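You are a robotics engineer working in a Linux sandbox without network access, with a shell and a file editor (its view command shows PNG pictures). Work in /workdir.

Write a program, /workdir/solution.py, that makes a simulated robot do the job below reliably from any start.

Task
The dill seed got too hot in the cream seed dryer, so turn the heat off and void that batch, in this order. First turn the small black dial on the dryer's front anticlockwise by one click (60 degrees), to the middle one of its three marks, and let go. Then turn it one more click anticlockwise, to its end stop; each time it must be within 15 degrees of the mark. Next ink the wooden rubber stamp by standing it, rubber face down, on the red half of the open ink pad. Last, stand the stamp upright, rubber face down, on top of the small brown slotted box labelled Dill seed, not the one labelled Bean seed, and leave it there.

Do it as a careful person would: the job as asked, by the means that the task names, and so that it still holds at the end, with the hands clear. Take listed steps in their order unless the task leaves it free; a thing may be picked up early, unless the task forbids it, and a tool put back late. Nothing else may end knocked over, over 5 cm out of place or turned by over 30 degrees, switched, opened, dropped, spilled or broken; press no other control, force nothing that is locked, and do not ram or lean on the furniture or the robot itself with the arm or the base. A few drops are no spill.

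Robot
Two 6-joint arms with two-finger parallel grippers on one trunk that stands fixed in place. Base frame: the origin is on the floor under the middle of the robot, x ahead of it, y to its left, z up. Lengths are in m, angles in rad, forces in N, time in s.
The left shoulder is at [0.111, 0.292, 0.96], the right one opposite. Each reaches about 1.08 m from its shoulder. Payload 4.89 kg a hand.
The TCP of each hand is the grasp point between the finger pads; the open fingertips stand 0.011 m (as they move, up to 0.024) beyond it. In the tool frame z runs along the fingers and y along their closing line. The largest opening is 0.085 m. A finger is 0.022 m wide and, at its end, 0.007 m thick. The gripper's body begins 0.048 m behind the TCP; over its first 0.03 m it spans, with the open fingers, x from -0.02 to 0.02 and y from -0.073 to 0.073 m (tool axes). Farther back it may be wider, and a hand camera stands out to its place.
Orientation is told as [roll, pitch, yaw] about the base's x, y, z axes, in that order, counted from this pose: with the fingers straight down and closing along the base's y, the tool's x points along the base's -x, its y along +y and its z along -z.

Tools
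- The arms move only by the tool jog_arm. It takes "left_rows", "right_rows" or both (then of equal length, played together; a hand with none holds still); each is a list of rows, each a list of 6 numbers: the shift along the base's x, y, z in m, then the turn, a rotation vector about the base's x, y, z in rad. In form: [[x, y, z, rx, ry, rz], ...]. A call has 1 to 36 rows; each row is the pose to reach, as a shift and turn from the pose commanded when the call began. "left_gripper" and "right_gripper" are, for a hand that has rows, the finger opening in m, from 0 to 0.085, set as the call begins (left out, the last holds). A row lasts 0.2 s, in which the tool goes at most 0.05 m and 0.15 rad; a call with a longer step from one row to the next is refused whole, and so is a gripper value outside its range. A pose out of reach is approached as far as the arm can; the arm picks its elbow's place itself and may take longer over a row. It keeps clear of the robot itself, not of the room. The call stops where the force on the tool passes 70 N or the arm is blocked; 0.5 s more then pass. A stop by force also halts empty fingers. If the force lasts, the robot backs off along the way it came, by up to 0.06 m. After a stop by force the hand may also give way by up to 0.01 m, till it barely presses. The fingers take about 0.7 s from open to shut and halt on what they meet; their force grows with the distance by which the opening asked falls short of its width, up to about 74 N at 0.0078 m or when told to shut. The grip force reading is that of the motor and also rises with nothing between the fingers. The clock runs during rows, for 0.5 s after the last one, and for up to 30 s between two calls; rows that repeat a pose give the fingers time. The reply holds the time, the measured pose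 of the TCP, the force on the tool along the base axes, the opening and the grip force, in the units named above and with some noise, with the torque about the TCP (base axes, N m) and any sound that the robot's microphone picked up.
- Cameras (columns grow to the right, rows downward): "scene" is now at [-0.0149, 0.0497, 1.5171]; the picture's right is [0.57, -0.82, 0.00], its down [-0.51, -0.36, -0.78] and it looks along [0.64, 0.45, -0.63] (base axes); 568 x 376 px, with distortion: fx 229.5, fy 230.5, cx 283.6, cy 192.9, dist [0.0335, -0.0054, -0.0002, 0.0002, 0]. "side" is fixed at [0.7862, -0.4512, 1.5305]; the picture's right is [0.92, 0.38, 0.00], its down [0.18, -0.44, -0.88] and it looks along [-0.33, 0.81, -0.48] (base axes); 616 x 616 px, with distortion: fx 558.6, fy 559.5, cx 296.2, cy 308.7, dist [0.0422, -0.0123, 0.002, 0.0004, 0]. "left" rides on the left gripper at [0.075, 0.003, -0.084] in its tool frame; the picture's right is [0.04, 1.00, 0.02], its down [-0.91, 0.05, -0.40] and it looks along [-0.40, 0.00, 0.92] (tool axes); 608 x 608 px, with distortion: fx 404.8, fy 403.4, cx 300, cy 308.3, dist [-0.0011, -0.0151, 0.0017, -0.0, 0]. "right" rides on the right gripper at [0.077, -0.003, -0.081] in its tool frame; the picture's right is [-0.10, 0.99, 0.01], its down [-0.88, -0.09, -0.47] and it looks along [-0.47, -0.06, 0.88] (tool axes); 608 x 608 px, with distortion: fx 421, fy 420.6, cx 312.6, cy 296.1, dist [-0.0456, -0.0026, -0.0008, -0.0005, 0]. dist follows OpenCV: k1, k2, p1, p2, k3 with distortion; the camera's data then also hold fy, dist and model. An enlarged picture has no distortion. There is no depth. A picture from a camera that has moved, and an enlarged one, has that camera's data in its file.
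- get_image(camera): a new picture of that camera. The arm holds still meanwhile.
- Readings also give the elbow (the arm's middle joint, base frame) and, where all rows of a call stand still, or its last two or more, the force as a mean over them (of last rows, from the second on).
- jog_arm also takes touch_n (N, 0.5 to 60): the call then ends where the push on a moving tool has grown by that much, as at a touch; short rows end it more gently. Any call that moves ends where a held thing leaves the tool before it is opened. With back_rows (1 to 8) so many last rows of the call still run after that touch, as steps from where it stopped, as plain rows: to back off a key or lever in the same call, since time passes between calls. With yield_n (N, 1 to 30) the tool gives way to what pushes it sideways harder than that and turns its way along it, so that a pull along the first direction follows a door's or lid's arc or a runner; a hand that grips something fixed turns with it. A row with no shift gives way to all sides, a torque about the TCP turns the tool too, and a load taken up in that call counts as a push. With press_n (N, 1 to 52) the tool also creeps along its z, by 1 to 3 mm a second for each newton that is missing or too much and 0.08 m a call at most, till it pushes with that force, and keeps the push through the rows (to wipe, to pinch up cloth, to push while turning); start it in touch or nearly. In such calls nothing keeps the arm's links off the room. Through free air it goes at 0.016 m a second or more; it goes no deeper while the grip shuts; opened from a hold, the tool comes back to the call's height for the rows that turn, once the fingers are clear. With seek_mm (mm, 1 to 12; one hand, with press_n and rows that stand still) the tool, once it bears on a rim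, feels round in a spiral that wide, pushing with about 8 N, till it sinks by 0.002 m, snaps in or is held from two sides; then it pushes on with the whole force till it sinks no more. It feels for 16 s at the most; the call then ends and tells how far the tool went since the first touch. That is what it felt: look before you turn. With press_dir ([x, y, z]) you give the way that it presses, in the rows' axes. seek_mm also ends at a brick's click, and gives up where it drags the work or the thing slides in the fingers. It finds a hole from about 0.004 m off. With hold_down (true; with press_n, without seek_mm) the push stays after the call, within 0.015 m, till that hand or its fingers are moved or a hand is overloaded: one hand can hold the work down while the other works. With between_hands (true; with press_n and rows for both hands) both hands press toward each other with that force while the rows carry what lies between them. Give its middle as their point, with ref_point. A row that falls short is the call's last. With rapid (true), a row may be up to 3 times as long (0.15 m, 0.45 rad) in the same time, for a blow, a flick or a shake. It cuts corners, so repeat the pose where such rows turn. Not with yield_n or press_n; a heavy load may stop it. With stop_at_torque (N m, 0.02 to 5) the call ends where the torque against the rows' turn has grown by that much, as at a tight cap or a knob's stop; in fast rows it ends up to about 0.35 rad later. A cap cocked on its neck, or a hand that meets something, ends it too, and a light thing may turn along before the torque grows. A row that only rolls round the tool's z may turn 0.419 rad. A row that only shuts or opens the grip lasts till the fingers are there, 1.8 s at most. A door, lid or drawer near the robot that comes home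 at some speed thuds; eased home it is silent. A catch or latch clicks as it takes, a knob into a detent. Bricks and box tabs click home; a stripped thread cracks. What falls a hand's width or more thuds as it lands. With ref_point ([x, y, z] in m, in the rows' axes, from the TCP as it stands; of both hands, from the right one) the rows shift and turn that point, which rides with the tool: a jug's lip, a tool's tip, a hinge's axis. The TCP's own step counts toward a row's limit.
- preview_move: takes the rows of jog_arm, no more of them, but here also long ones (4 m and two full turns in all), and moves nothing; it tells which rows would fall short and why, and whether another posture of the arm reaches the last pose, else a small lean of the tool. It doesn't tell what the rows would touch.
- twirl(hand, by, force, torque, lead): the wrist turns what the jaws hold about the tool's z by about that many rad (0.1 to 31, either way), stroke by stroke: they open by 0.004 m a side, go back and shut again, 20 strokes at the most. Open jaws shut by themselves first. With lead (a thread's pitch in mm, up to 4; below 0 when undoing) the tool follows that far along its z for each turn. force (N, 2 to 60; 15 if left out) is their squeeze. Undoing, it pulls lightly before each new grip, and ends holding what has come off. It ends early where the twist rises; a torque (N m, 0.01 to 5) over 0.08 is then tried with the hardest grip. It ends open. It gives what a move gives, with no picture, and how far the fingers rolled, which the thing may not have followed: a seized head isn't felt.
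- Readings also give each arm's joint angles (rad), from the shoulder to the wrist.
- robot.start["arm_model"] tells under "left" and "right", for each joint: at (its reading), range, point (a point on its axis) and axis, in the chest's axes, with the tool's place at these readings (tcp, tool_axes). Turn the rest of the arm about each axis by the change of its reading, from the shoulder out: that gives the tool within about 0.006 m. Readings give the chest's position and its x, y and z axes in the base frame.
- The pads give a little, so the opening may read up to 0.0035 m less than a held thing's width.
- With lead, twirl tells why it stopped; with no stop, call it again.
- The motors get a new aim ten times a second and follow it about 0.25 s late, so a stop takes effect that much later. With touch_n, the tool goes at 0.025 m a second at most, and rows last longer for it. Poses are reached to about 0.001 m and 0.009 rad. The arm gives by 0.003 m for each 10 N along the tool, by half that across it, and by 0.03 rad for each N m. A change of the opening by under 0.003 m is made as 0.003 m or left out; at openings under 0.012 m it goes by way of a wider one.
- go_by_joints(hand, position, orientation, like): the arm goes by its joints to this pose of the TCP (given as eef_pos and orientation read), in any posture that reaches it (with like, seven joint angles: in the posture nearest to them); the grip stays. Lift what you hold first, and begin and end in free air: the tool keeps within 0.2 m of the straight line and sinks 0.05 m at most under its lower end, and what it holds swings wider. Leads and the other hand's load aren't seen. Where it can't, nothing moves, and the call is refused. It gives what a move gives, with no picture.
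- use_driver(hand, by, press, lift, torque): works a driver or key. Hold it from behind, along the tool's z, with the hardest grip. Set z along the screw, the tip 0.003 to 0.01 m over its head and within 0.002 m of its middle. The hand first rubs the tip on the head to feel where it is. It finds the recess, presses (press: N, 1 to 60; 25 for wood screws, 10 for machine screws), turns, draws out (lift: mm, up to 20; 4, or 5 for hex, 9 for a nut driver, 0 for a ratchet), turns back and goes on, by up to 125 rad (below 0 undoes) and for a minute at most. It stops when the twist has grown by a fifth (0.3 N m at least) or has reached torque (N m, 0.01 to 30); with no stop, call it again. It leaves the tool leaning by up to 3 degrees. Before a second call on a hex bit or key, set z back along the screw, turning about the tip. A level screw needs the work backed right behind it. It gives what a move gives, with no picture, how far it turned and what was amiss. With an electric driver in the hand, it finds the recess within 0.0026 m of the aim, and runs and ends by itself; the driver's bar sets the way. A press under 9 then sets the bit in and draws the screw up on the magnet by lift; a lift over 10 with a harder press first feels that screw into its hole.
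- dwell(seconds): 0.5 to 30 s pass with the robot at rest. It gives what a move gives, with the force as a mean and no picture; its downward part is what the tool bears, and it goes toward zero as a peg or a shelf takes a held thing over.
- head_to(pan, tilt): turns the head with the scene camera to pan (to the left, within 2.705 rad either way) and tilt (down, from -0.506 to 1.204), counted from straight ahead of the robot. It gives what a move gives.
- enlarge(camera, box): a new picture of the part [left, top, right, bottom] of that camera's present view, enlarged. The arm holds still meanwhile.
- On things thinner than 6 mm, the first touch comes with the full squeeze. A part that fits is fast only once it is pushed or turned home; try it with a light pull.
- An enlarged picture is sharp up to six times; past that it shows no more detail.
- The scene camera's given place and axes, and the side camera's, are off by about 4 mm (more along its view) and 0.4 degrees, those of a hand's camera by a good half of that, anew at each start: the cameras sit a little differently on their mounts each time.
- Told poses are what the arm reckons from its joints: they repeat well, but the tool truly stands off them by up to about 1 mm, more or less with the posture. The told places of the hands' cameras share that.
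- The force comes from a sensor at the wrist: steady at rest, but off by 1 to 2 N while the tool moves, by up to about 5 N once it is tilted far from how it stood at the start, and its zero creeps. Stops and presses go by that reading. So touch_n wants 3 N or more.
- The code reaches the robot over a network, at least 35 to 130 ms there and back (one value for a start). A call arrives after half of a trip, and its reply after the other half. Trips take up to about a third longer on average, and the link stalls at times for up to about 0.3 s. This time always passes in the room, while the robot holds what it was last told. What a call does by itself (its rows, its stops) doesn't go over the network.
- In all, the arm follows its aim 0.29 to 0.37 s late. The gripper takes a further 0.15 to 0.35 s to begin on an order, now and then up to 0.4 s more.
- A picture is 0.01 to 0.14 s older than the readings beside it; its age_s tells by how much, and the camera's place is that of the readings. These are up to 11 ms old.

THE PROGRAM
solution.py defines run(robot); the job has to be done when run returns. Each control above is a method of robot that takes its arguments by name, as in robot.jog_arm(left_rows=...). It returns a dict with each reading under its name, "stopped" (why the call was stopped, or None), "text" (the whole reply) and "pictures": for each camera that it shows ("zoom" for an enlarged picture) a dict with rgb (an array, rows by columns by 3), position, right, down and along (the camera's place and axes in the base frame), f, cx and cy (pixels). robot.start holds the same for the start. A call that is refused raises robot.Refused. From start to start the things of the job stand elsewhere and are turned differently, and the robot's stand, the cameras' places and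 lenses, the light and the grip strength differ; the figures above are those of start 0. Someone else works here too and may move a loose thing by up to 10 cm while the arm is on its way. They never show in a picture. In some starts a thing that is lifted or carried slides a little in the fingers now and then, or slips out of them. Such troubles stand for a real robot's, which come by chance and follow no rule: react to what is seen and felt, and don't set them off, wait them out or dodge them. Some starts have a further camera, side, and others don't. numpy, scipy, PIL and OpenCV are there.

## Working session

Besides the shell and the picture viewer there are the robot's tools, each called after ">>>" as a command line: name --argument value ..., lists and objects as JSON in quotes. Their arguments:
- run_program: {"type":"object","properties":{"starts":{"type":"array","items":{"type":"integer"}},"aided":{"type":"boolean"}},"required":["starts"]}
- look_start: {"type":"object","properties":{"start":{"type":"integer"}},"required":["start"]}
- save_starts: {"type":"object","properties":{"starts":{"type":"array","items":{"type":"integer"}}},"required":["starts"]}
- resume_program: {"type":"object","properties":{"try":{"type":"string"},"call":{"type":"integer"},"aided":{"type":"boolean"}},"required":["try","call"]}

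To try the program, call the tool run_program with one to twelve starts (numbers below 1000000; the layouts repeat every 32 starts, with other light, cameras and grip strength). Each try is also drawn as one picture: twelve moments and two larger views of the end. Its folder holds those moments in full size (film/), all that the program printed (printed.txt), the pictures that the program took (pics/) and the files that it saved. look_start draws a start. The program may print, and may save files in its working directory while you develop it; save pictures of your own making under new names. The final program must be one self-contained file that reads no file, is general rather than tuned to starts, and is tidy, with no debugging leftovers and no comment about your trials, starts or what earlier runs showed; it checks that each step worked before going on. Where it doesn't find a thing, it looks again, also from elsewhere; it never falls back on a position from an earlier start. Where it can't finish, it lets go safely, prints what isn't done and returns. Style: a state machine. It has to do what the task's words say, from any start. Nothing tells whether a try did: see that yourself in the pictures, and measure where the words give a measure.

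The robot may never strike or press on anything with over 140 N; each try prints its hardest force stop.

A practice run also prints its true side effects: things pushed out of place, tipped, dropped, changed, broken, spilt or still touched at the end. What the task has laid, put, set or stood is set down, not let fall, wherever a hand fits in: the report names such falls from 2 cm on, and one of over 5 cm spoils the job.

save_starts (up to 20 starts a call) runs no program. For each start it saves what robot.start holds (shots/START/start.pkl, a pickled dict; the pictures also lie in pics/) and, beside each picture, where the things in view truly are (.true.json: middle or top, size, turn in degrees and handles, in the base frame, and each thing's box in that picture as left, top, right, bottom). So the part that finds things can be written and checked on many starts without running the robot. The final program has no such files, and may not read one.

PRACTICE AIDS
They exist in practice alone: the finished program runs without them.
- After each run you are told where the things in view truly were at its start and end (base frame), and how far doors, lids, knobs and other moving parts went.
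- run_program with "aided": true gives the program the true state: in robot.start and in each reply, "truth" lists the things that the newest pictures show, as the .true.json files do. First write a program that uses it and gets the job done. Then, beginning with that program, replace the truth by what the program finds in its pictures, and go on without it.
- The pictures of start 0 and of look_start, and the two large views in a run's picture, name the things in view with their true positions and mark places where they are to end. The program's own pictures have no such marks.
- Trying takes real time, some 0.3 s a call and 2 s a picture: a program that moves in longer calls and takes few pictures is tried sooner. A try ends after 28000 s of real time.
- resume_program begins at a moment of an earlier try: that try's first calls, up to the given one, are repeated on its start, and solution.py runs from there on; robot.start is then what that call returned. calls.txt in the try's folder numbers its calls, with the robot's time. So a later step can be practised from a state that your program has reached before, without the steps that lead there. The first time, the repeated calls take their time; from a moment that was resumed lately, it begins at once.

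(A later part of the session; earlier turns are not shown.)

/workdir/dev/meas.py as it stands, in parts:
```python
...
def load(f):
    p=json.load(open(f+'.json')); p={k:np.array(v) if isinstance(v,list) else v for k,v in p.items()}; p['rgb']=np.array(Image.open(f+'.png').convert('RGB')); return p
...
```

```bash
cd /workdir && cat dev/proto.py; cat dev/kin.py; cat dev/t_common.py
```

```text
import numpy as np, cv2, pickle, json
from scipy.spatial.transform import Rotation as Rot
np.set_printoptions(precision=4,suppress=True,linewidth=200)
DOWN=np.diag([-1.,1.,-1.])
def pose(r,h):
    return np.array(r[h+'_eef_pos'],float), Rot.from_euler('xyz',r[h+'_orientation']).as_matrix()@DOWN
def rpy(R): return Rot.from_matrix(R@DOWN).as_euler('xyz').tolist()
def Rz(a): return Rot.from_rotvec([0,0,a]).as_matrix()
def Ry(a): return Rot.from_rotvec([0,a,0]).as_matrix()
def Rx(a): return Rot.from_rotvec([a,0,0]).as_matrix()
def proj(p,X):
    X=np.atleast_2d(X)-p['position']
    x,y,z=X@p['right'],X@p['down'],X@p['along']
    x=x/z;y=y/z
    if 'dist' in p and p['dist'] is not None:
        k1,k2,p1,p2,k3=p['dist'];r2=x*x+y*y;g=1+k1*r2+k2*r2**2+k3*r2**3
        x,y=x*g+2*p1*x*y+p2*(r2+2*x*x),y*g+p1*(r2+2*y*y)+2*p2*x*y
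    return np.stack([p['f']*x+p['cx'],p.get('fy',p['f'])*y+p['cy']],-1)
class Bot:
    def __init__(s,robot):
        s.robot=robot; s.r=robot.start
    def move(s,h,p,R=None,grip=None,step=0.04,rs=0.12,**kw):
        while True:
            p0,R0=pose(s.r,h)
            if R is None: R=R0
            d=np.array(p)-p0; w=Rot.from_matrix(R@R0.T).as_rotvec()
            n=max(1,int(np.ceil(max(np.linalg.norm(d)/step,np.linalg.norm(w)/rs))))
            rows=[list(map(float,np.r_[d,w]*(i+1)/n)) for i in range(min(n,36))]
            a={h+'_rows':rows}
            if grip is not None: a[h+'_gripper']=grip
            s.r=s.robot.jog_arm(**a,**kw)
            if s.r['stopped']: print('STOP',s.r['stopped']); return s.r
            if n<=36: return s.r
def truth(r,name): return [t for t in r['truth'] if name in t['name']]
class Kin:
    def __init__(s,st,h):
        m=st['arm_model'][h]; s.idx=[i for i,a in enumerate(m['axis']) if np.any(a)]
        C=np.array(st['chest position'])
        s.q0=np.array(m['at'])[s.idx]; s.rng=np.array(m['range'])[s.idx]; s.pt=np.array(m['point'])[s.idx]+C
        s.ax=np.array(m['axis'])[s.idx]; s.ax/=np.linalg.norm(s.ax,axis=1)[:,None]; s.tcp=np.array(m['tcp'])+C; s.R=Rot.from_matrix(np.array(m['tool_axes']).T).as_matrix()
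    def fk(s,q):
        R=np.eye(3);t=np.zeros(3);P=[];A=[]
        Rs=Rot.from_rotvec(s.ax*(q-s.q0)[:,None]).as_matrix()
        for i in range(6):
            P.append(R@s.pt[i]+t);A.append(R@s.ax[i])
            t=t+R@(s.pt[i]-Rs[i]@s.pt[i]);R=R@Rs[i]
        return R@s.tcp+t,R@s.R,np.array(P),np.array(A)
    def ik(s,q,p,R):
        q=q.copy()
        for _ in range(40):
            p0,R0,P,A=s.fk(q); e=np.r_[p-p0,0.3*Rot.from_matrix(R@R0.T).as_rotvec()]
            J=np.r_[np.cross(A,p0-P).T,0.3*A.T]
            if np.linalg.norm(e)<1e-4: return q,np.linalg.svd(J)[1][-1]
            d=J.T@np.linalg.solve(J@J.T+1e-5*np.eye(6),e); q+=d*min(1,0.3/np.abs(d).max())
        return None,0
    def path(s,q,p,R,n=15):
        p0,R0,_,_=s.fk(q); w=Rot.from_matrix(R@R0.T).as_rotvec(); m=9;lim=9
        for i in range(1,n+1):
            q,sv=s.ik(q,p0+(p-p0)*i/n,Rot.from_rotvec(w*i/n).as_matrix()@R0)
            if q is None: return None,0,0
            m=min(m,sv); lim=min(lim,(q-s.rng[:,0]).min(),(s.rng[:,1]-q).min())
        return q,m,lim
LOG=[]
def brief(r):
    s=truth(r,'stamp')[0];p=truth(r,'pad')[0];b=truth(r,'drying box')[0]
    print('   T stamp',s['centre'],s['yaw'],s['tilt'],'pad',p['top'],p['yaw'],'box',b['centre'],b['yaw'])
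def run(robot):
    try: go(robot)
    finally:
        pickle.dump(LOG,open('log.pkl','wb')); print(' '*1500)
def go(robot):
    b=Bot(robot); st=robot.start
    def snap(tag,cam,X=None,half=None):
        r=robot.get_image(camera=cam); p=r['pictures'][cam]; LOG.append((tag,cam,p,r['truth'],{k:v for k,v in b.r.items() if k not in('pictures','truth')}))
        if X is not None:
            u=proj(p,X)[0]; H,W=p['rgb'].shape[:2]
            z=robot.enlarge(camera=cam,box=[max(0,int(u[0]-half*W/H)),max(0,int(u[1]-half)),min(W,int(u[0]+half*W/H)),min(H,int(u[1]+half))])
            LOG.append((tag+'_z',cam,z['pictures']['zoom'],r['truth'],None))
        return r
    def rep(tag,h):
        r=b.r; extra=[l for l in r['text'].split('\n') if not l.startswith(('left','right','chest','head','clock'))]
        print(tag,r['clock'],r[h+'_eef_pos'],'F',r[h+'_ft_force'],'M',r[h+'_moment'],'op',r[h+'_opening'],r[h+'_finger_force'],r['stopped'],extra)
    dial=truth(st,'dial')[0]
    a=np.array(dial['axis']);a/=np.linalg.norm(a);yaw=np.arctan2(a[1],a[0]); o=np.array(dial['pivot'])
    F=Rz(yaw)
    n=5
    b.r=robot.jog_arm(**{k+'_rows':[[0,0,(1.45-st[k+'_eef_pos'][2])*(i+1)/n,0,0,0] for i in range(n)] for k in ['left','right']}); rep('raise','left')
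    snap('scene','scene',o+F@[0,-0.1,0],45)
    snap('scenew','scene',o+F@[-0.07,-0.55,-0.23],60)
    tilt=45 if yaw>0.4 else 30
    def P(ang,back,tilt=tilt):
        R=F@Rx(np.radians(ang))@Ry(-np.radians(90-tilt))@DOWN
        return o-a*0.008-R@[-0.011,0,0.024+back],R
    h='left'
    b.move(h,*P(0,0.10,50)); rep('look',h); snap('dial0',h,o,100)
    b.move(h,*P(-20,0.05,45)); snap('dial1',h,o,100)
    b.move(h,*P(30,0.05,45)); snap('dial2',h,o,100)
    for a0 in [60,0]:
        b.move(h,*P(a0,0.035)); rep('pre',h); snap(f'dialpre{a0}',h,o,120)
        b.move(h,*P(a0,0.03),grip=0.025)
        b.move(h,*P(a0,0),step=0.005,touch_n=6); rep('in',h)
        b.r=robot.jog_arm(left_rows=[[0]*6]*4,left_gripper=0.003); rep('closed',h); snap(f'dialgrip{a0}',h,o,120)
        p0,_=pose(b.r,h)
        for k in range(3):
            p0,_=pose(b.r,h)
            b.r=robot.jog_arm(left_rows=[[0,0,0,*(-a*np.radians(20)*(i+1)/4)] for i in range(4)],ref_point=list(o-a*0.014-p0)); rep('turn',h)
        print(truth(robot.get_image(camera=h),'dial')[0]['now'])
        b.r=robot.jog_arm(left_rows=[[0]*6]*3,left_gripper=0.03); rep('open',h)
        b.move(h,*P(a0-60,0.035),grip=0.085)
        print(truth(snap(f'dialafter{a0}',h,o,120),'dial')[0]['now'])
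    b.move(h,*P(0,0.10,50)); snap('dialend',h,o,100)
    b.move(h,np.array([0.38,0.55,1.3]),DOWN)
    stamp=truth(st,'stamp')[0]; box=truth(st,'drying box')[0]; pad=truth(st,'pad')[0]
    h='left' if yaw>0.4 else 'right'
    if h=='left': b.move('right',[0.36,-0.4,1.3],DOWN)
    R=F@DOWN
    for i,(x,y) in enumerate([(-0.2,-0.4),(-0.2,-0.52),(-0.2,-0.64)]):
        b.move(h,o+F@[x,y,0.03],R); r=snap(f'survey{i}',h)
    def wrap(x): return (x+np.pi/2)%np.pi-np.pi/2
    for name in ['pad','drying box']:
        r=snap('x',h)
        stamp=truth(r,'stamp')[0]; tgt=truth(r,name)[0]
        d=wrap(np.radians(tgt['yaw']-stamp['yaw']))
        R=Rz(yaw-d/2)@DOWN; R2=Rz(yaw+d/2)@DOWN
        for hh in [0.12,0.05]:
            g=np.array(stamp['handles'][0])
            b.move(h,g+[0,0,hh],R); r=snap(f'over{hh}',h); stamp=truth(r,'stamp')[0]; brief(r)
        g=np.array(stamp['handles'][0])
        b.move(h,g+[0,0,0.05],R)
        b.move(h,g+[0,0,0.002],R,step=0.02); snap('around',h)
        b.r=robot.jog_arm(**{h+'_rows':[[0]*6]*5,h+'_gripper':0.026}); rep('grip',h); snap('grip',h)
        b.move(h,[g[0],g[1],o[2]-0.252+0.063+0.045],R,step=0.02); rep('lift',h); r=snap('lift',h); brief(r)
        for k in range(2):
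            tgt=truth(r,name)[0]
            t=np.array(tgt['top']) if 'top' in tgt else np.array(tgt['centre'])+[0,0,0.015]
            b.move(h,[t[0],t[1],o[2]-0.252+0.063+0.045],R2,step=0.025); rep('carry',h); r=snap('carry',h); brief(r)
        b.move(h,t+[0,0,0.040],R2,step=0.003,touch_n=4); rep('down',h); snap('down',h)
        b.r=robot.jog_arm(**{h+'_rows':[[0]*6]*4,h+'_gripper':0.085}); rep('rel',h)
        b.move(h,t+[0,0,0.12],R2,step=0.02); r=snap('placed',h); brief(r)
        b.move(h,t+[0,0,0.2],R2); snap('placedhi',h)
from base import *
class Kin:
    def __init__(s,st,h):
        m=st['arm_model'][h]; s.idx=[i for i,a in enumerate(m['axis']) if np.any(a)]
        C=np.array(st['chest position'])
        s.q0=np.array(m['at'])[s.idx]; s.rng=np.array(m['range'])[s.idx]; s.pt=np.array(m['point'])[s.idx]+C
        s.ax=np.array(m['axis'])[s.idx]; s.ax/=np.linalg.norm(s.ax,axis=1)[:,None]; s.tcp=np.array(m['tcp'])+C; s.R=Rot.from_matrix(np.array(m['tool_axes']).T).as_matrix()
    def fk(s,q):
        R=np.eye(3);t=np.zeros(3);P=[];A=[]
        Rs=Rot.from_rotvec(s.ax*(q-s.q0)[:,None]).as_matrix()
        for i in range(6):
            P.append(R@s.pt[i]+t);A.append(R@s.ax[i])
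            t=t+R@(s.pt[i]-Rs[i]@s.pt[i]);R=R@Rs[i]
        return R@s.tcp+t,R@s.R,np.array(P),np.array(A)
    def ik(s,q,p,R):
        q=q.copy()
        for _ in range(40):
            p0,R0,P,A=s.fk(q); e=np.r_[p-p0,0.3*Rot.from_matrix(R@R0.T).as_rotvec()]
            J=np.r_[np.cross(A,p0-P).T,0.3*A.T]
            if np.linalg.norm(e)<1e-4: return q,np.linalg.svd(J)[1][-1]
            d=J.T@np.linalg.solve(J@J.T+1e-5*np.eye(6),e); q+=d*min(1,0.3/np.abs(d).max())
        return None,0
    def path(s,q,p,R,n=15):
        p0,R0,_,_=s.fk(q); w=Rot.from_matrix(R@R0.T).as_rotvec(); m=9;lim=9
        for i in range(1,n+1):
            q,sv=s.ik(q,p0+(p-p0)*i/n,Rot.from_rotvec(w*i/n).as_matrix()@R0)
            if q is None: return None,0,0
            m=min(m,sv); lim=min(lim,(q-s.rng[:,0]).min(),(s.rng[:,1]-q).min())
        return q,m,lim
if __name__=='__main__':
  for sidx in [16,0,19,17,14,15,5,6]:
    st=pickle.load(open(f'shots/{sidx}/start.pkl','rb')); T=json.load(open(f'shots/{sidx}/pics/000_scene.true.json'))['things']
    d=[t for t in T if 'dial' in t['name']][0]; o=np.array(d['pivot']); yaw=np.arctan2(d['axis'][1],d['axis'][0])
    for h in ['left','right']:
      k=Kin(st,h)
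      for tilt in [-15,0,15,30,45]:
        q=k.q0; out=[]
        def P(ang,back,tilt=tilt):
            R=Rz(yaw)@Rx(np.radians(ang))@Ry(-np.radians(90-tilt))@DOWN
            return o-Rz(yaw)[:,0]*0.014-R[:,2]*(0.022+back),R
        q,sv,lim=k.path(q,*P(0,0.06,45))
        if q is None: continue
        for ang,back in [(0,.03),(60,.03),(60,0),(0,0),(-60,0),(-60,.03)]:
            q,sv,lim=k.path(q,*P(ang,back))
            if q is None: out.append('X');break
            out.append(f'{sv:.3f}/{lim:.2f} {np.degrees(q).round().astype(int)}' if back and ang else f'{sv:.3f}/{lim:.2f}')
        print(sidx,h,tilt,' | '.join(out))
import sys,pickle,glob,time,json
sys.path.insert(0,'/workdir/dev')
src=''.join(open(f).read() for f in sorted(glob.glob('/workdir/parts/[1-9]_*.py')))
open('/workdir/dev/sol.py','w').write(src)
from sol import *
import base
np.set_printoptions(precision=1,suppress=True,linewidth=200)
def T(tr,n): return [t for t in tr if n in t['name']]
def true_dryer(tr):
    d=T(tr,'dial')[0]; return Pose.level(d['pivot'],bearing(d['axis']))
def loadlog(run):
    out=[];last=None
    for tag,cam,p,tr,r in pickle.load(open(run+'/log.pkl','rb')):
        r=r or last; last=r
        v=View(p); tool=None
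        if cam in('left','right'):
            tool=Pose(*base.pose(r,cam)); hide_fingers(v,tool,r[cam+'_opening'])
        out.append((tag,v,tr,tool))
    return out
OLD=sorted(glob.glob('/workdir/runs/00[34]_*'))
```

View /workdir/start0/pics/000_scene.png

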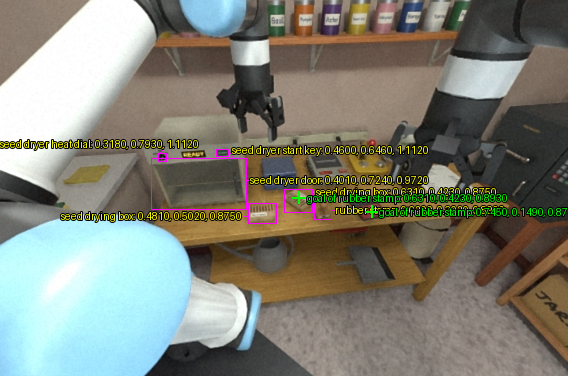

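View /workdir/start0/pics/000_side.png

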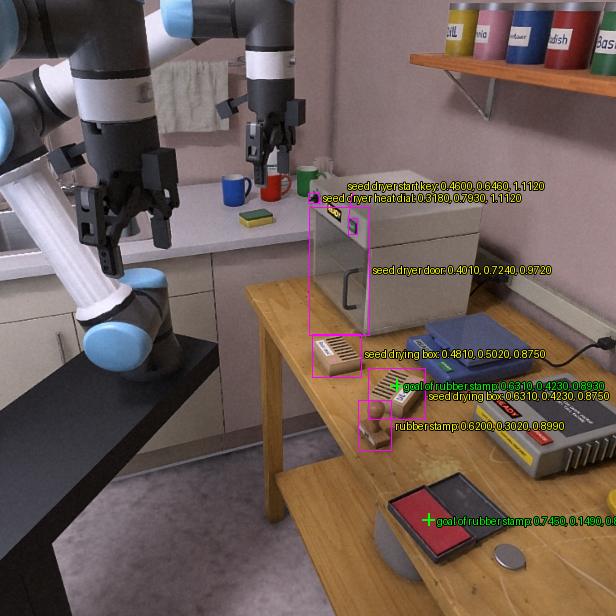

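```bash
cd /workdir && cat dev/base.py dev/t_flat.py dev/t_dial.py mont.py lst2.py; ls runs/004_start4 runs/004_start4/pics | head -80; nproc; free -g
```

```text
import numpy as np, cv2, pickle, json
from scipy.spatial.transform import Rotation as Rot
np.set_printoptions(precision=4,suppress=True,linewidth=200)
DOWN=np.diag([-1.,1.,-1.])
def pose(r,h):
    return np.array(r[h+'_eef_pos'],float), Rot.from_euler('xyz',r[h+'_orientation']).as_matrix()@DOWN
def rpy(R): return Rot.from_matrix(R@DOWN).as_euler('xyz').tolist()
def Rz(a): return Rot.from_rotvec([0,0,a]).as_matrix()
def Ry(a): return Rot.from_rotvec([0,a,0]).as_matrix()
def Rx(a): return Rot.from_rotvec([a,0,0]).as_matrix()
def proj(p,X):
    X=np.atleast_2d(X)-p['position']
    x,y,z=X@p['right'],X@p['down'],X@p['along']
    x=x/z;y=y/z
    if 'dist' in p and p['dist'] is not None:
        k1,k2,p1,p2,k3=p['dist'];r2=x*x+y*y;g=1+k1*r2+k2*r2**2+k3*r2**3
        x,y=x*g+2*p1*x*y+p2*(r2+2*x*x),y*g+p1*(r2+2*y*y)+2*p2*x*y
    return np.stack([p['f']*x+p['cx'],p.get('fy',p['f'])*y+p['cy']],-1)
class Bot:
    def __init__(s,robot):
        s.robot=robot; s.r=robot.start
    def move(s,h,p,R=None,grip=None,step=0.04,rs=0.12,**kw):
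        while True:
            p0,R0=pose(s.r,h)
            if R is None: R=R0
            d=np.array(p)-p0; w=Rot.from_matrix(R@R0.T).as_rotvec()
            n=max(1,int(np.ceil(max(np.linalg.norm(d)/step,np.linalg.norm(w)/rs))))
            rows=[list(map(float,np.r_[d,w]*(i+1)/n)) for i in range(min(n,36))]
            a={h+'_rows':rows}
            if grip is not None: a[h+'_gripper']=grip
            s.r=s.robot.jog_arm(**a,**kw)
            if s.r['stopped']: print('STOP',s.r['stopped']); return s.r
            if n<=36: return s.r
def truth(r,name): return [t for t in r['truth'] if name in t['name']]
from t_common import *
for run in OLD:
    L={t:(v,tr) for t,v,tr,_ in loadlog(run)}; D=true_dryer(L['dial0'][1]); t=time.time(); tr=L['dial0'][1]
    V=[L[f'survey{i}'][0] for i in range(3)]
    mid=Pose(D.place([-0.06,-0.5,-0.252]),D.axes); half=np.array([0.2,0.45])
    pads=find_flats(PAD,V,mid.shifted(PAD_HEIGHT*Z),half,0.3); pad=T(tr,'pad')[0]
    print(run[-10:],'pad',[round(float(s),2) for p,s in pads],(pads[0][0].at-pad['top'])*1000,round(wrap(pads[0][0].yaw/DEG-pad['yaw'],180)),round(time.time()-t,1),end=' ')
    boxes=find_flats(BOX,V,mid.shifted(BOX_HEIGHT*Z),half,0.3); box=T(tr,'drying box')[0]
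    print('box',[(round(float(s),2),[read_label(v,p) for v in V]) for p,s in boxes[:3]],[((p.at-box['centre']-0.015*Z)*1000,round(wrap(p.yaw/DEG-box['yaw'],360))) for p,s in boxes if length(p.at-box['centre'])<0.04],round(time.time()-t,1))
    t=time.time(); p,s=find_stamp(V,mid,half); st=T(tr,'stamp')[0]
    print('      stamp',round(s,2),(p.at-st['handles'][0]-0.0015*Z)*1000,round(p.tilt/DEG),round(wrap(p.yaw/DEG-st['yaw'],180)),round(time.time()-t,1))
from t_common import *
rng=np.random.default_rng(1)
for run in OLD:
    L={t:(v,tr) for t,v,tr,_ in loadlog(run)}; D=true_dryer(L['dial0'][1]); t=time.time()
    g=Pose.level(D.at+rng.normal(size=3)*0.007,D.yaw+0.02)
    p,sc=fit_panel(L['dial0'][0],g)
    print(run[-10:],round(sc,2),D.local(p.at)*1000,round(wrap(p.yaw-D.yaw)/DEG,1),end=' | ')
    V=[L[k][0] for k in['dial0','dial1','dial2','dialpre60']]
    p,e,sc=fit_dial(V,p,None,0.002)
    a,s=read_dial(V[-1],p.shifted(-V[-1].camera.axes@e))
    print(round(sc,2),D.local(p.at)*1000,round(wrap(p.yaw-D.yaw)/DEG,1),e*1000,round(a/DEG),round(s,2),end=' | ')
    p,e,sc=fit_dial(V,p,60*DEG,0.0007)
    print(round(sc,2),D.local(p.at)*1000,round(wrap(p.yaw-D.yaw)/DEG,1),e*1000,[(round(a/DEG),round(float(s),2)) for a,s in [read_dial(L[k][0],p.shifted(-L[k][0].camera.axes@e)) for k in['dialpre60','dialafter60','dialafter0']]],round(time.time()-t,1))
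import sys,glob
from PIL import Image, ImageDraw
out=sys.argv[1]; cols=int(sys.argv[2]); S=int(sys.argv[3]); fs=sys.argv[4:]
W=Image.new('RGB',(S*cols,S*((len(fs)+cols-1)//cols)))
for i,f in enumerate(fs):
    im=Image.open(f).convert('RGB'); k=S/max(im.size); im=im.resize((int(im.size[0]*k),int(im.size[1]*k)),Image.LANCZOS)
    ImageDraw.Draw(im).text((3,3),f[-44:],fill=(255,255,0))
    W.paste(im,(S*(i%cols),S*(i//cols)))
W.save(out)
import pickle,json,glob,sys,numpy as np
np.set_printoptions(precision=3,suppress=True)
for s in sorted(int(p.split('/')[1]) for p in glob.glob('shots/*')):
    T={}
    for c in ['scene','left','right','side']:
        try: t=json.load(open(f'shots/{s}/pics/000_{c}.true.json'))['things']
        except: continue
        for x in t: T[(x['name'],tuple(x.get('centre',x.get('top'))))]=x
    dial=[x for x in T.values() if 'dial' in x['name']][0]
    key=[x for x in T.values() if 'key' in x['name']]
    a=np.array(dial['axis']);a/=np.linalg.norm(a); o=np.array(dial['pivot']); R=np.array([a,[-a[1],a[0],0],[0,0,1]])
    yaw=np.degrees(np.arctan2(a[1],a[0]))
    print('==',s,round(yaw),'robot',R@(-o))
    for k,x in sorted(T.items()):
        print('   ',k[0],R@(np.array(k[1])-o),x.get('size'),None if x.get('yaw') is None else round(x['yaw']-yaw))
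runs/004_start4:
calls.txt
film
film.png
log.pkl
pics
printed.txt
solution.py

runs/004_start4/pics:
000_left.json
000_left.png
000_right.json
000_right.png
000_scene.json
000_scene.png
000_side.json
000_side.png
002_scene.json
002_scene.png
003_zoom.json
003_zoom.png
004_scene.json
004_scene.png
005_zoom.json
005_zoom.png
007_left.json
007_left.png
008_zoom.json
008_zoom.png
011_left.json
011_left.png
012_zoom.json
012_zoom.png
014_left.json
014_left.png
015_zoom.json
015_zoom.png
017_left.json
017_left.png
018_zoom.json
018_zoom.png
023_left.json
023_left.png
024_zoom.json
024_zoom.png
029_left.json
029_left.png
033_left.json
033_left.png
034_zoom.json
034_zoom.png
036_left.json
036_left.png
037_zoom.json
037_zoom.png
042_left.json
042_left.png
043_zoom.json
043_zoom.png
048_left.json
048_left.png
052_left.json
052_left.png
053_zoom.json
053_zoom.png
055_left.json
055_left.png
056_zoom.json
056_zoom.png
060_right.json
060_right.png
062_right.json
062_right.png
065_right.json
065_right.png
066_right.json
066_right.png
068_right.json
068_right.png
2
               total        used        free      shared  buff/cache   available
Mem:               3           0           3           0           0           3
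Swap:              0           0           0
```

```bash
cd /workdir && python3 lst2.py | grep -E "==|stamp|pad|drying" | sed 's/\[0\.[0-9]*, 0\.[0-9]*, 0\.[0-9]*\]//' | awk '{printf "%s", $0; if ($0 ~ /zzzz/) print ""}' | sed 's/==/\n==/g; s/  */ /g'; echo; cat > dev/dump.py <<'E'
import sys,pickle,os
from PIL import Image
run=sys.argv[1]; os.makedirs('/tmp/d',exist_ok=True)
for i,(tag,cam,p,tr,r) in enumerate(pickle.load(open(run+'/log.pkl','rb'))):
    Image.fromarray(p['rgb']).save(f'/tmp/d/{i:02d}_{tag}.png')
E
python3 dev/dump.py runs/004_start4; ls /tmp/d | tr '\n' ' '
```

```text
== 0 43 robot [-0.779 -0.368 -1.112] ink pad [-0.129 -0.763 -0.238] [0.096, 0.058] -82 rubber stamp [-0.118 -0.565 -0.213] -86 seed drying box [-0.085 -0.324 -0.237] -90 seed drying box [-0.028 -0.484 -0.237] 36
== 1 7 robot [-0.764 -0.401 -1.119] ink pad [-0.106 -0.666 -0.238] [0.096, 0.058] -81 rubber stamp [-0.044 -0.481 -0.213] -173 seed drying box [-0.086 -0.206 -0.237] 23
== 2 1 robot [-0.742 -0.355 -1.107] ink pad [-0.045 -0.711 -0.238] [0.096, 0.058] 87 rubber stamp [-0.117 -0.58 -0.213] 49 seed drying box [-0.064 -0.43 -0.237] -180
== 3 6 robot [-0.774 -0.262 -1.106] ink pad [-0.112 -0.745 -0.238] [0.096, 0.058] -22 rubber stamp [-0.073 -0.546 -0.213] 84 seed drying box [-0.067 -0.442 -0.237] -21
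== 4 6 robot [-0.784 -0.336 -1.11 ] ink pad [-0.002 -0.735 -0.238] [0.096, 0.058] 93 rubber stamp [-0.147 -0.644 -0.213] -91 seed drying box [-0.081 -0.494 -0.237] -114
== 5 -41 robot [-0.75 -0.404 -1.102] ink pad [-0.03 -0.726 -0.238] [0.096, 0.058] 0 rubber stamp [-0.047 -0.561 -0.213] 112 seed drying box [-0.071 -0.431 -0.237] 194
== 6 -45 robot [-0.728 -0.364 -1.113] ink pad [-0.058 -0.768 -0.238] [0.096, 0.058] -16 rubber stamp [-0.1 -0.585 -0.213] 14 seed drying box [-0.058 -0.465 -0.237] 105
== 7 1 robot [-0.801 -0.396 -1.111] ink pad [ 0.009 -0.619 -0.238] [0.096, 0.058] 78 rubber stamp [-0.137 -0.525 -0.213] -78 seed drying box [-0.064 -0.466 -0.237] -101
== 8 3 robot [-0.783 -0.39 -1.122] ink pad [-0.119 -0.687 -0.238] [0.096, 0.058] -125 rubber stamp [-0.136 -0.574 -0.213] 164 seed drying box [-0.009 -0.479 -0.237] 44
== 9 4 robot [-0.751 -0.34 -1.113] ink pad [-0.092 -0.754 -0.238] [0.096, 0.058] -82 rubber stamp [-0.102 -0.594 -0.213] 40 seed drying box [-0.096 -0.441 -0.237] -13
== 10 1 robot [-0.788 -0.412 -1.119] ink pad [-0.072 -0.669 -0.238] [0.096, 0.058] -167 rubber stamp [-0.101 -0.585 -0.213] -97 seed drying box [-0.091 -0.471 -0.237] -141
== 11 2 robot [-0.751 -0.404 -1.121] ink pad [-0.052 -0.772 -0.238] [0.096, 0.058] 28 rubber stamp [-0.02 -0.581 -0.213] -10 seed drying box [-0.072 -0.456 -0.237] 101
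== 12 1 robot [-0.78 -0.408 -1.112] ink pad [-0.076 -0.757 -0.238] [0.096, 0.058] 36 rubber stamp [-0.048 -0.554 -0.213] -71 seed drying box [-0.042 -0.449 -0.237] 11
== 13 0 robot [-0.771 -0.398 -1.116] ink pad [-0.033 -0.678 -0.238] [0.096, 0.058] 110 rubber stamp [-0.07 -0.574 -0.213] -165 seed drying box [-0.055 -0.465 -0.237] -165
== 14 0 robot [-0.719 -0.339 -1.117] ink pad [ 0.01 -0.701 -0.238] [0.096, 0.058] 86 rubber stamp [-0.156 -0.56 -0.213] -103 seed drying box [-0.034 -0.521 -0.237] -178
== 15 -7 robot [-0.801 -0.417 -1.108] ink pad [-0.074 -0.733 -0.238] [0.096, 0.058] 65 rubber stamp [-0.1 -0.581 -0.213] 107 seed drying box [-0.078 -0.449 -0.237] -100
== 16 43 robot [-0.722 -0.397 -1.108] ink pad [-0.106 -0.729 -0.238] [0.096, 0.058] -2 rubber stamp [-0.022 -0.571 -0.213] -8 seed drying box [-0.087 -0.325 -0.237] -90 seed drying box [-0.044 -0.469 -0.237] -116
== 17 39 robot [-0.799 -0.353 -1.105] ink pad [-0.067 -0.722 -0.238] [0.096, 0.058] -99 rubber stamp [-0.12 -0.568 -0.213] 76 seed drying box [-0.08 -0.434 -0.237] -176
== 18 1 robot [-0.789 -0.422 -1.122] ink pad [-0.059 -0.748 -0.238] [0.096, 0.058] 23 rubber stamp [-0.009 -0.574 -0.213] -108 seed drying box [-0.044 -0.464 -0.237] 24
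== 19 45 robot [-0.793 -0.406 -1.106] ink pad [-0.154 -0.753 -0.238] [0.096, 0.058] -79 rubber stamp [-0.001 -0.566 -0.213] 111 seed drying box [-0.024 -0.449 -0.237] 103
00_scene.png 01_scene_z.png 02_scenew.png 03_scenew_z.png 04_dial0.png 05_dial0_z.png 06_dial1.png 07_dial1_z.png 08_dial2.png 09_dial2_z.png 10_dialpre60.png 11_dialpre60_z.png 12_dialgrip60.png 13_dialgrip60_z.png 14_dialafter60.png 15_dialafter60_z.png 16_dialpre0.png 17_dialpre0_z.png 18_dialgrip0.png 19_dialgrip0_z.png 20_dialafter0.png 21_dialafter0_z.png 22_dialend.png 23_dialend_z.png 24_survey0.png 25_survey1.png 26_survey2.png 27_x.png 28_over0.12.png 29_over0.05.png 30_around.png 31_grip.png 32_lift.png 33_carry.png 34_carry.png 35_down.png 36_placed.png 37_placedhi.png 38_x.png 39_over0.12.png 40_over0.05.png 41_around.png 42_grip.png 43_lift.png 44_carry.png 45_carry.png 46_down.png 47_placed.png 48_placedhi.png 
```

```bash
cd /workdir && python3 mont.py pics/m1.png 4 400 /tmp/d/2[4-9]_*.png /tmp/d/3[0-7]_*.png /tmp/d/39* /tmp/d/4[1-3]*; sed -n 1,200p runs/004_start4/calls.txt | tail -50 | cut -c1-220
```

```text
53 54.0 s jog_arm
54 54.1 s get_image
55 55.6 s jog_arm
56 55.7 s get_image
57 55.8 s get_image
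58 57.2 s jog_arm
59 57.3 s get_image
60 58.5 s jog_arm
61 58.6 s get_image
62 59.6 s jog_arm
63 60.9 s jog_arm
64 61.0 s get_image
65 63.6 s jog_arm
66 63.7 s get_image
67 65.1 s jog_arm
68 65.2 s get_image
69 67.4 s jog_arm
70 67.5 s get_image
71 68.4 s jog_arm
72 68.5 s get_image
73 72.9 s jog_arm
74 73.2 s get_image
75 75.6 s jog_arm
76 77.1 s jog_arm
77 77.2 s get_image
78 78.6 s jog_arm
79 78.7 s get_image
80 78.8 s get_image
81 80.0 s jog_arm
82 80.1 s get_image
83 81.3 s jog_arm
84 81.4 s get_image
85 82.3 s jog_arm
86 83.7 s jog_arm
87 83.8 s get_image
88 86.4 s jog_arm
89 86.5 s get_image
90 88.3 s jog_arm
91 88.4 s get_image
92 91.4 s jog_arm
93 91.5 s get_image
94 92.5 s jog_arm
95 92.5 s get_image
96 95.9 s jog_arm
97 96.0 s get_image
98 98.4 s jog_arm
99 100.0 s jog_arm
100 100.1 s get_image
101 101.5 s jog_arm
102 101.6 s get_image
```

View /workdir/pics/m1.png

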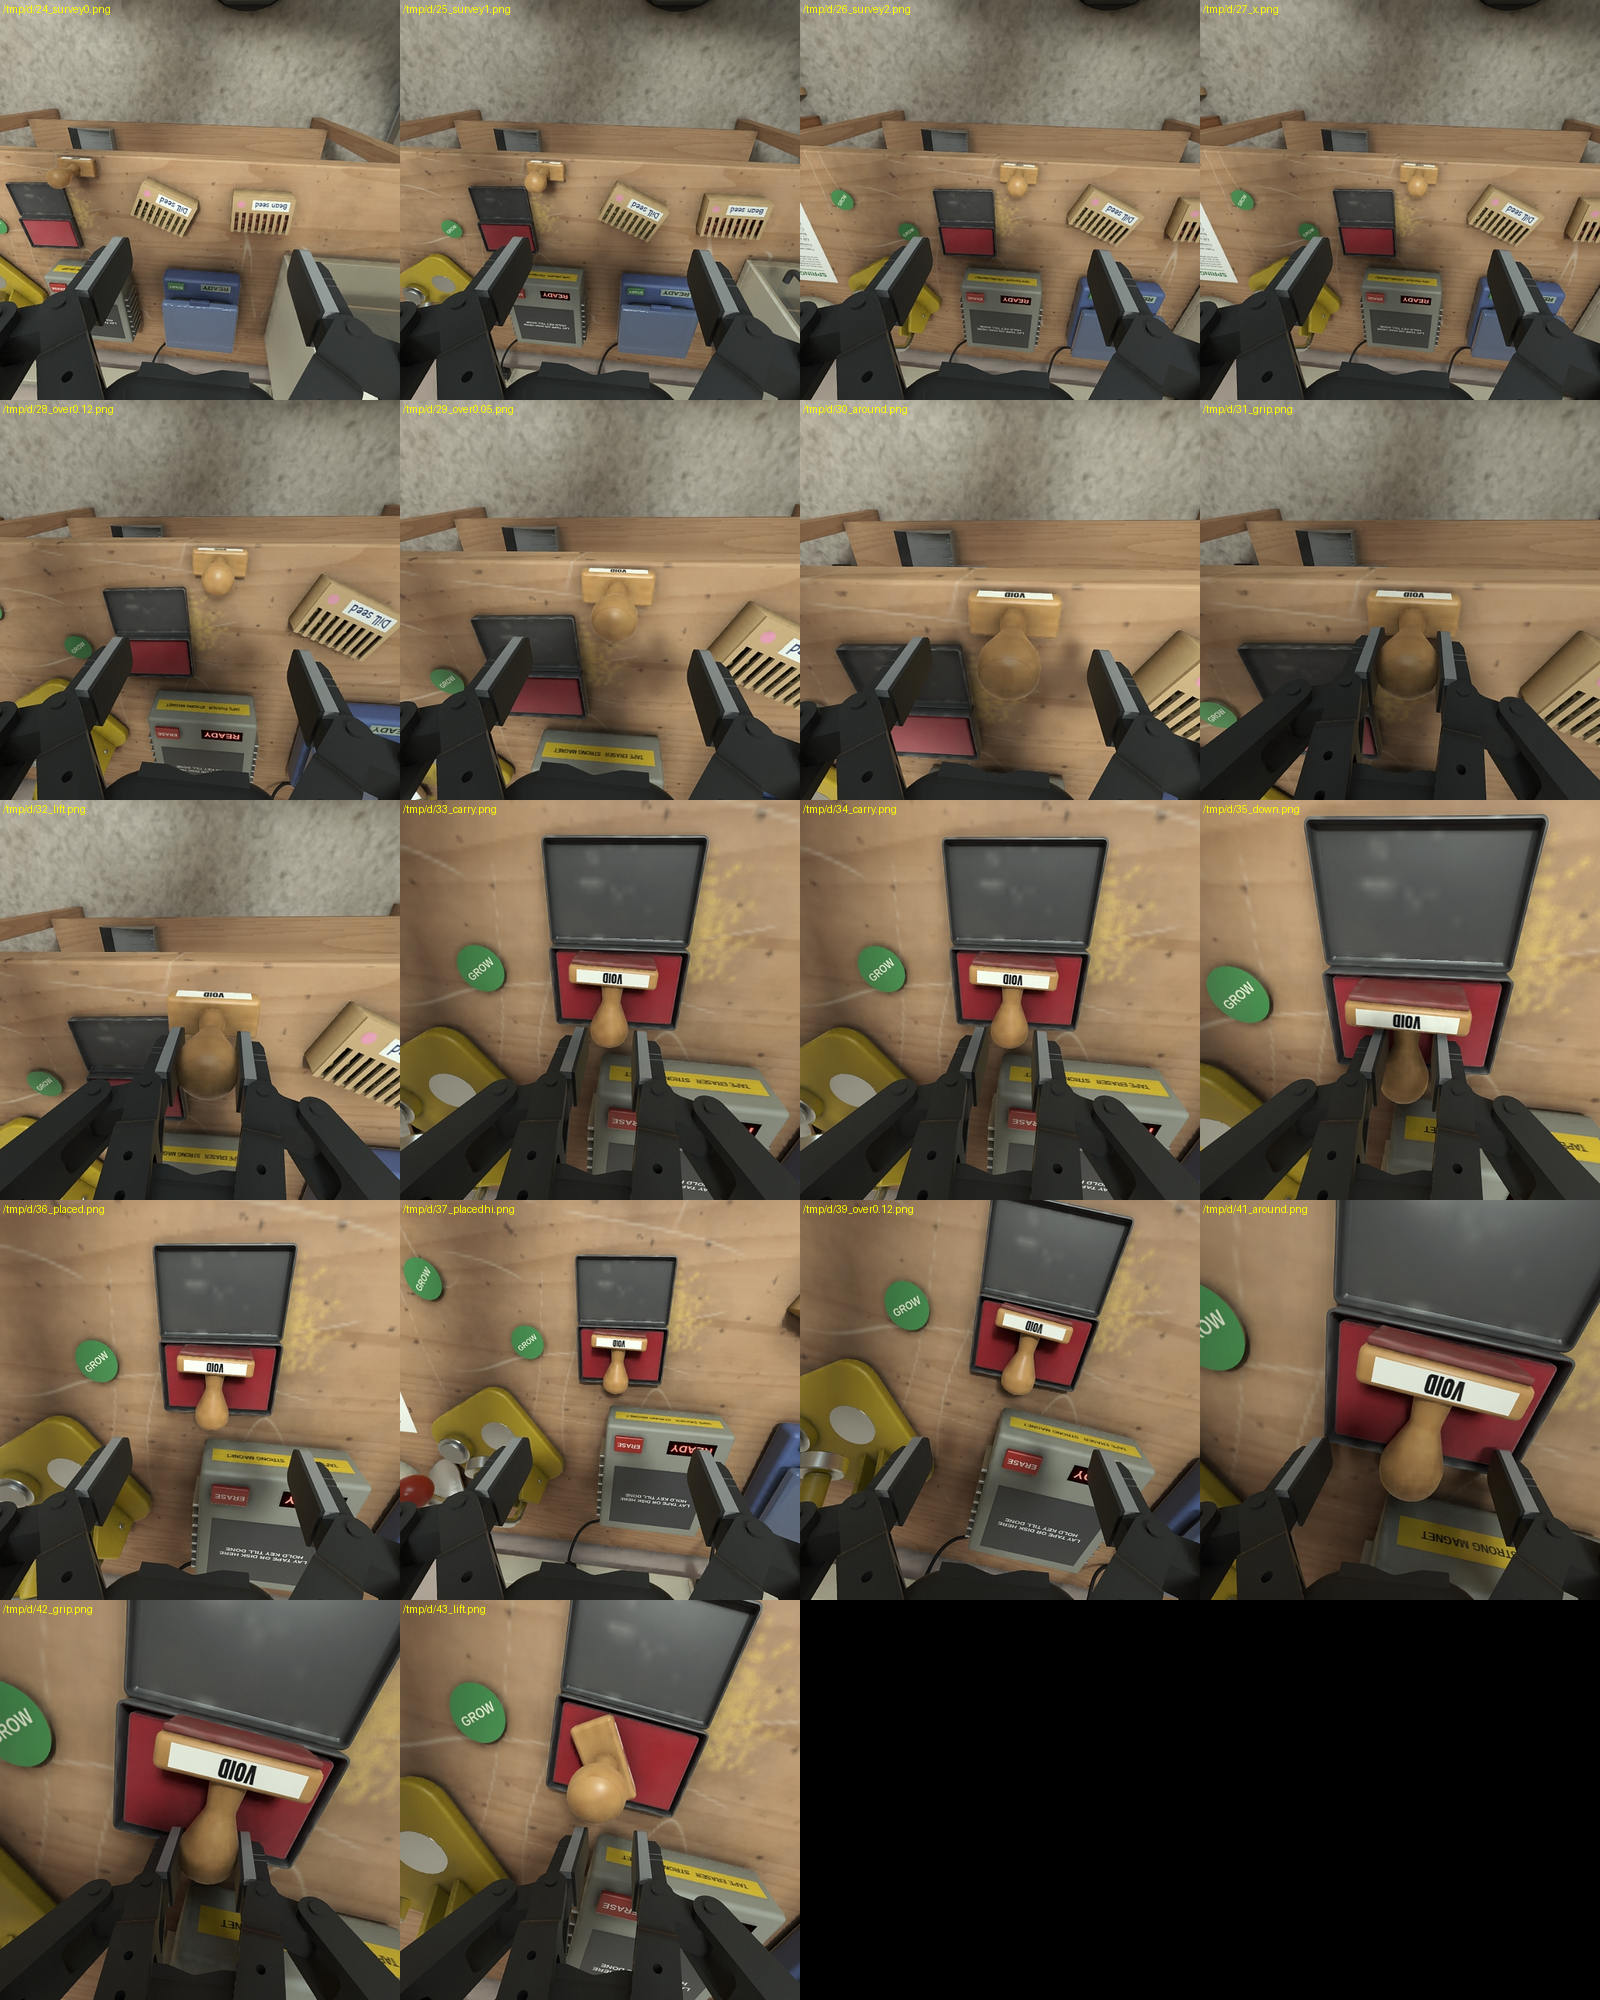

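```bash
cd /workdir && python3 - <<'E'
import pickle,numpy as np
np.set_printoptions(precision=3,suppress=True,linewidth=200)
st=pickle.load(open('shots/0/start.pkl','rb'))
for h in ['left','right']:
    m=st['arm_model'][h]
    for k in m: print(h,k,np.array(m[k]).tolist() if not isinstance(m[k],str) else m[k])
print([k for k in st])
for s in range(20):
    st=pickle.load(open(f'shots/{s}/start.pkl','rb'))
    print(s,st['left_eef_pos'],st['right_eef_pos'],st['left_orientation'],st['right_orientation'],st['head pan, tilt'],list(st['pictures']))
E
cat runs/004_start4/printed.txt | tail -30 | cut -c1-260
```

```text
left at [-0.38223, -0.38327, 0.0, 1.52437, 1.13918, 1.5708, -0.38432]
left range [[-2.96706, 2.96706], [-1.65806, 1.95477], [0.0, 0.0], [0.03491, 2.86234], [-1.15192, 4.76475], [-2.96706, 2.96706], [-3.05433, 3.05433]]
left point [[0.06, 0.42, 0.0], [0.1115, 0.292, 0.0], [0.1115, 0.292, 0.0], [-0.0849, 0.3542, 0.3942], [0.2458, 0.4871, 0.5575], [0.2931, 0.3693, 0.5575], [0.3858, 0.4065, 0.4573]]
left axis [[0.0, 0.0, -1.0], [-0.373, 0.9278, 0.0], [0.0, 0.0, 0.0], [-0.373, 0.9278, 0.0], [0.373, -0.9278, 0.0], [0.9278, 0.373, -0.0018], [0.0017, 0.0006, 1.0]]
left slides [False, False, False, False, False, False, False]
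left tcp [0.3855, 0.4064, 0.3152]
left tool_axes [[-1.0, 0.0021, 0.0017], [0.0021, 1.0, -0.0006], [-0.0017, -0.0006, -1.0]]
right at [0.70459, 0.18029, 0.0, 1.0259, 1.20724, 1.57062, 0.70476]
right range [[-2.96706, 2.96706], [-1.65806, 1.95477], [0.0, 0.0], [0.03491, 2.86234], [-1.15192, 4.76475], [-2.96706, 2.96706], [-3.05433, 3.05433]]
right point [[0.06, -0.42, 0.0], [-0.0294, -0.3149, 0.0], [-0.0294, -0.3149, 0.0], [0.1135, -0.3653, 0.4181], [0.3926, -0.1281, 0.5579], [0.3103, -0.0313, 0.5579], [0.3866, 0.0335, 0.458]]
right axis [[0.0, 0.0, 1.0], [-0.6477, 0.7619, 0.0], [0.0, 0.0, 0.0], [-0.6477, 0.7619, 0.0], [0.6477, -0.7619, 0.0], [-0.7619, -0.6477, -0.0011], [0.0007, 0.0008, -1.0]]
right slides [False, False, False, False, False, False, False]
right tcp [0.3867, 0.0336, 0.316]
right tool_axes [[-1.0, 0.0002, -0.0007], [0.0002, 1.0, 0.0008], [0.0007, 0.0008, -1.0]]
['stopped', 'text', 'clock', 'left_eef_pos', 'left_orientation', 'left_ft_force', 'left_moment', 'left_opening', 'left_finger_force', 'left_joint angles', 'left_elbow', 'right_eef_pos', 'right_orientation', 'right_ft_force', 'right_moment', 'right_opening', 'right_finger_force', 'right_joint angles', 'right_elbow', 'chest position', 'chest axes', 'head pan, tilt', 'pictures', 'arm_model']
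0 [0.3857, 0.4064, 1.2752] [0.3868, 0.0334, 1.276] [0.0, 0.002, -0.002] [0.0, 0.0, 0.0] [0.609, 0.679] ['scene', 'right', 'left', 'side']
1 [0.3178, 0.2225, 1.3376] [0.3818, -0.0695, 1.2829] [0.0, 0.002, -0.002] [0.0, 0.0, 0.0] [0.185, 0.653] ['scene', 'right', 'left', 'side']
2 [0.3722, 0.11, 1.337] [0.3258, -0.2104, 1.3282] [-0.002, -0.002, 0.002] [0.0, 0.0, 0.0] [0.044, 0.593] ['scene', 'right', 'left', 'side']
3 [0.3978, 0.5741, 1.2696] [0.351, -0.1655, 1.307] [0.0, 0.0, 0.0] [0.0, 0.0, 0.0] [-0.002, 0.637] ['scene', 'right', 'left', 'side']
4 [0.3757, 0.0983, 1.3032] [0.3559, -0.1542, 1.2739] [0.0, -0.002, 0.0] [0.0, 0.0, 0.0] [0.243, 0.628] ['scene', 'right', 'left', 'side']
5 [0.443, 0.4328, 1.2663] [0.3148, -0.355, 1.3839] [0.0, 0.0, 0.0] [0.0, 0.0, -0.002] [-0.771, 0.609] ['scene', 'right', 'left', 'side']
6 [0.3815, -0.0708, 1.2769] [0.3273, -0.3438, 1.3494] [0.0, 0.0, 0.0] [0.0, -0.003, 0.0] [-0.641, 0.759] ['scene', 'right', 'left', 'side']
7 [0.3631, 0.6232, 1.2752] [0.3636, -0.1351, 1.3233] [0.0, 0.0, 0.0] [0.002, 0.0, 0.0] [-0.045, 0.705] ['scene', 'right', 'left', 'side']
8 [0.3739, 0.616, 1.2863] [0.3586, -0.1476, 1.2858] [0.0, 0.0, 0.0] [0.0, 0.0, 0.0] [0.061, 0.492] ['scene', 'right', 'left', 'side']
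9 [0.3709, 0.1144, 1.3273] [0.3272, -0.2091, 1.3437] [0.0, 0.0, 0.0] [0.0, 0.0, 0.0] [0.058, 0.567] ['scene', 'right', 'left', 'side']
10 [0.3583, 0.6239, 1.3138] [0.3698, -0.1182, 1.2821] [0.0, 0.0, 0.0] [0.002, 0.002, -0.002] [0.087, 0.677] ['scene', 'right', 'left', 'side']
11 [0.3742, 0.1024, 1.2849] [0.3483, -0.1697, 1.2857] [0.002, 0.0, 0.0] [0.004, -0.002, 0.003] [0.066, 0.51] ['scene', 'right', 'left', 'side']
12 [0.372, 0.6134, 1.2762] [0.3658, -0.1301, 1.2763] [-0.002, 0.0, -0.002] [0.0, 0.0, 0.0] [-0.003, 0.766] ['scene', 'right', 'left', 'side']
13 [0.2766, 0.5238, 1.3365] [0.4225, -0.2159, 1.28] [0.0, -0.002, 0.0] [0.0, 0.0, 0.0] [0.129, 0.421] ['scene', 'right', 'left', 'side']
14 [0.3773, 0.0932, 1.3276] [0.3189, -0.221, 1.3182] [0.0, 0.0, 0.0] [0.0, 0.0, 0.0] [-0.103, 0.75] ['scene', 'right', 'left', 'side']
15 [0.3822, 0.0678, 1.2721] [0.4137, -0.2321, 1.272] [-0.002, -0.002, -0.002] [0.002, -0.002, 0.0] [-0.096, 0.567] ['scene', 'right', 'left', 'side']
16 [0.3495, 0.4384, 1.2721] [0.3842, 0.0491, 1.2715] [0.002, 0.0, 0.0] [-0.002, 0.0, 0.002] [0.778, 0.674] ['scene', 'right', 'left', 'side']
17 [0.3048, 0.4705, 1.3152] [0.3844, 0.0545, 1.2682] [0.0, 0.0, 0.0] [-0.002, 0.0, 0.0] [0.599, 0.792] ['scene', 'right', 'left', 'side']
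18 [0.3683, 0.123, 1.286] [0.4178, -0.2243, 1.2853] [0.0, 0.0, 0.0] [0.0, 0.0, 0.0] [0.138, 0.628] ['scene', 'right', 'left', 'side']
19 [0.2894, 0.3763, 1.3203] [0.3883, 0.0119, 1.2924] [0.002, 0.0, 0.0] [0.0, 0.0, -0.002] [0.84, 0.616] ['scene', 'right', 'left', 'side']
-59.9
open 41.6 [0.7074, 0.4193, 1.1116] F [-0.2, -1.9, 2.2] M [0.12, 0.32, 0.33] op 0.03 0.0 None []
-59.9
   T stamp [0.667, -0.235, 0.897] -85.0 0 pad [0.821, -0.31, 0.872] 99.0 box [0.716, -0.079, 0.873] -108.0
   T stamp [0.667, -0.235, 0.897] -85.0 0 pad [0.821, -0.31, 0.872] 99.0 box [0.716, -0.079, 0.873] -108.0
grip 63.6 [0.6672, -0.2349, 0.9218] F [0.6, -0.3, 3.1] M [0.09, 0.1, 0.01] op 0.0312 18.3 None []
lift 65.1 [0.667, -0.235, 0.9658] F [0.4, -0.3, -0.1] M [0.05, 0.07, -0.01] op 0.0312 18.5 None []
   T stamp [0.667, -0.236, 0.941] -85.0 0 pad [0.821, -0.31, 0.872] 99.0 box [0.716, -0.079, 0.873] -108.0
STOP stopped in row 7 (right hand): the held thing left the tool; the commanded pose is now the measured one
carry 67.4 [0.8209, -0.3103, 0.9654] F [0.6, -0.6, 0.2] M [0.08, 0.09, -0.01] op 0.0256 0.0 stopped in row 7 (right hand): the held thing left the tool; the commanded pose is now the measured one ['stopped in row 7 (right hand): the held thing left the tool; t
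   T stamp [0.827, -0.313, 0.888] -84.0 89 pad [0.82, -0.311, 0.872] 99.0 box [0.716, -0.079, 0.873] -108.0
carry 68.4 [0.8199, -0.3107, 0.9658] F [0.7, -0.1, -0.1] M [0.01, 0.1, 0.0] op 0.0256 0.0 None []
   T stamp [0.827, -0.313, 0.888] -84.0 89 pad [0.82, -0.311, 0.872] 99.0 box [0.716, -0.079, 0.873] -108.0
down 72.9 [0.82, -0.311, 0.912] F [-0.7, -0.7, 0.1] M [0.1, -0.1, 0.01] op 0.0256 0.1 None []
rel 75.6 [0.8201, -0.311, 0.9121] F [-0.2, -0.8, -0.3] M [0.11, -0.02, 0.0] op 0.0851 0.0 None []
   T stamp [0.827, -0.313, 0.888] -84.0 89 pad [0.82, -0.311, 0.872] 99.0 box [0.716, -0.079, 0.873] -108.0
   T stamp [0.827, -0.313, 0.888] -84.0 89 pad [0.82, -0.311, 0.872] 99.0 box [0.716, -0.079, 0.873] -108.0
   T stamp [0.827, -0.313, 0.888] -84.0 89 pad [0.82, -0.311, 0.872] 99.0 box [0.716, -0.079, 0.873] -108.0
grip 86.4 [0.85, -0.3109, 0.8977] F [1.6, 0.5, 13.0] M [0.02, 0.14, 0.01] op 0.0308 18.9 None []
STOP stopped in row 4 (right hand): the held thing left the tool; the commanded pose is now the measured one
lift 88.3 [0.8486, -0.3112, 0.9594] F [0.5, -0.2, 0.0] M [0.03, 0.08, 0.0] op 0.0256 0.1 stopped in row 4 (right hand): the held thing left the tool; the commanded pose is now the measured one ['stopped in row 4 (right hand): the held thing left the tool; the 
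   T stamp [0.824, -0.329, 0.911] -141.0 0 pad [0.821, -0.318, 0.872] 96.0 box [0.716, -0.079, 0.873] -108.0
carry 91.4 [0.7159, -0.0786, 0.9657] F [0.5, -1.0, 0.1] M [0.15, 0.06, 0.0] op 0.0256 0.0 None []
   T stamp [0.824, -0.329, 0.911] -141.0 0 pad [0.821, -0.318, 0.872] 96.0 box [0.716, -0.079, 0.873] -108.0
carry 92.5 [0.7161, -0.0796, 0.966] F [0.5, -1.0, -0.1] M [0.14, 0.07, 0.0] op 0.0256 0.0 None []
   T stamp [0.824, -0.329, 0.911] -141.0 0 pad [0.821, -0.318, 0.872] 96.0 box [0.716, -0.079, 0.873] -108.0
down 95.9 [0.716, -0.0785, 0.9283] F [0.8, -0.4, -0.1] M [0.06, 0.11, 0.01] op 0.0256 0.1 None []
rel 98.4 [0.716, -0.0785, 0.9283] F [0.8, -0.6, 0.1] M [0.08, 0.11, 0.01] op 0.0851 0.1 None []
   T stamp [0.824, -0.329, 0.911] -141.0 0 pad [0.821, -0.318, 0.872] 96.0 box [0.716, -0.079, 0.873] -108.0
                                                                                                                                                                                                                                                                    
```

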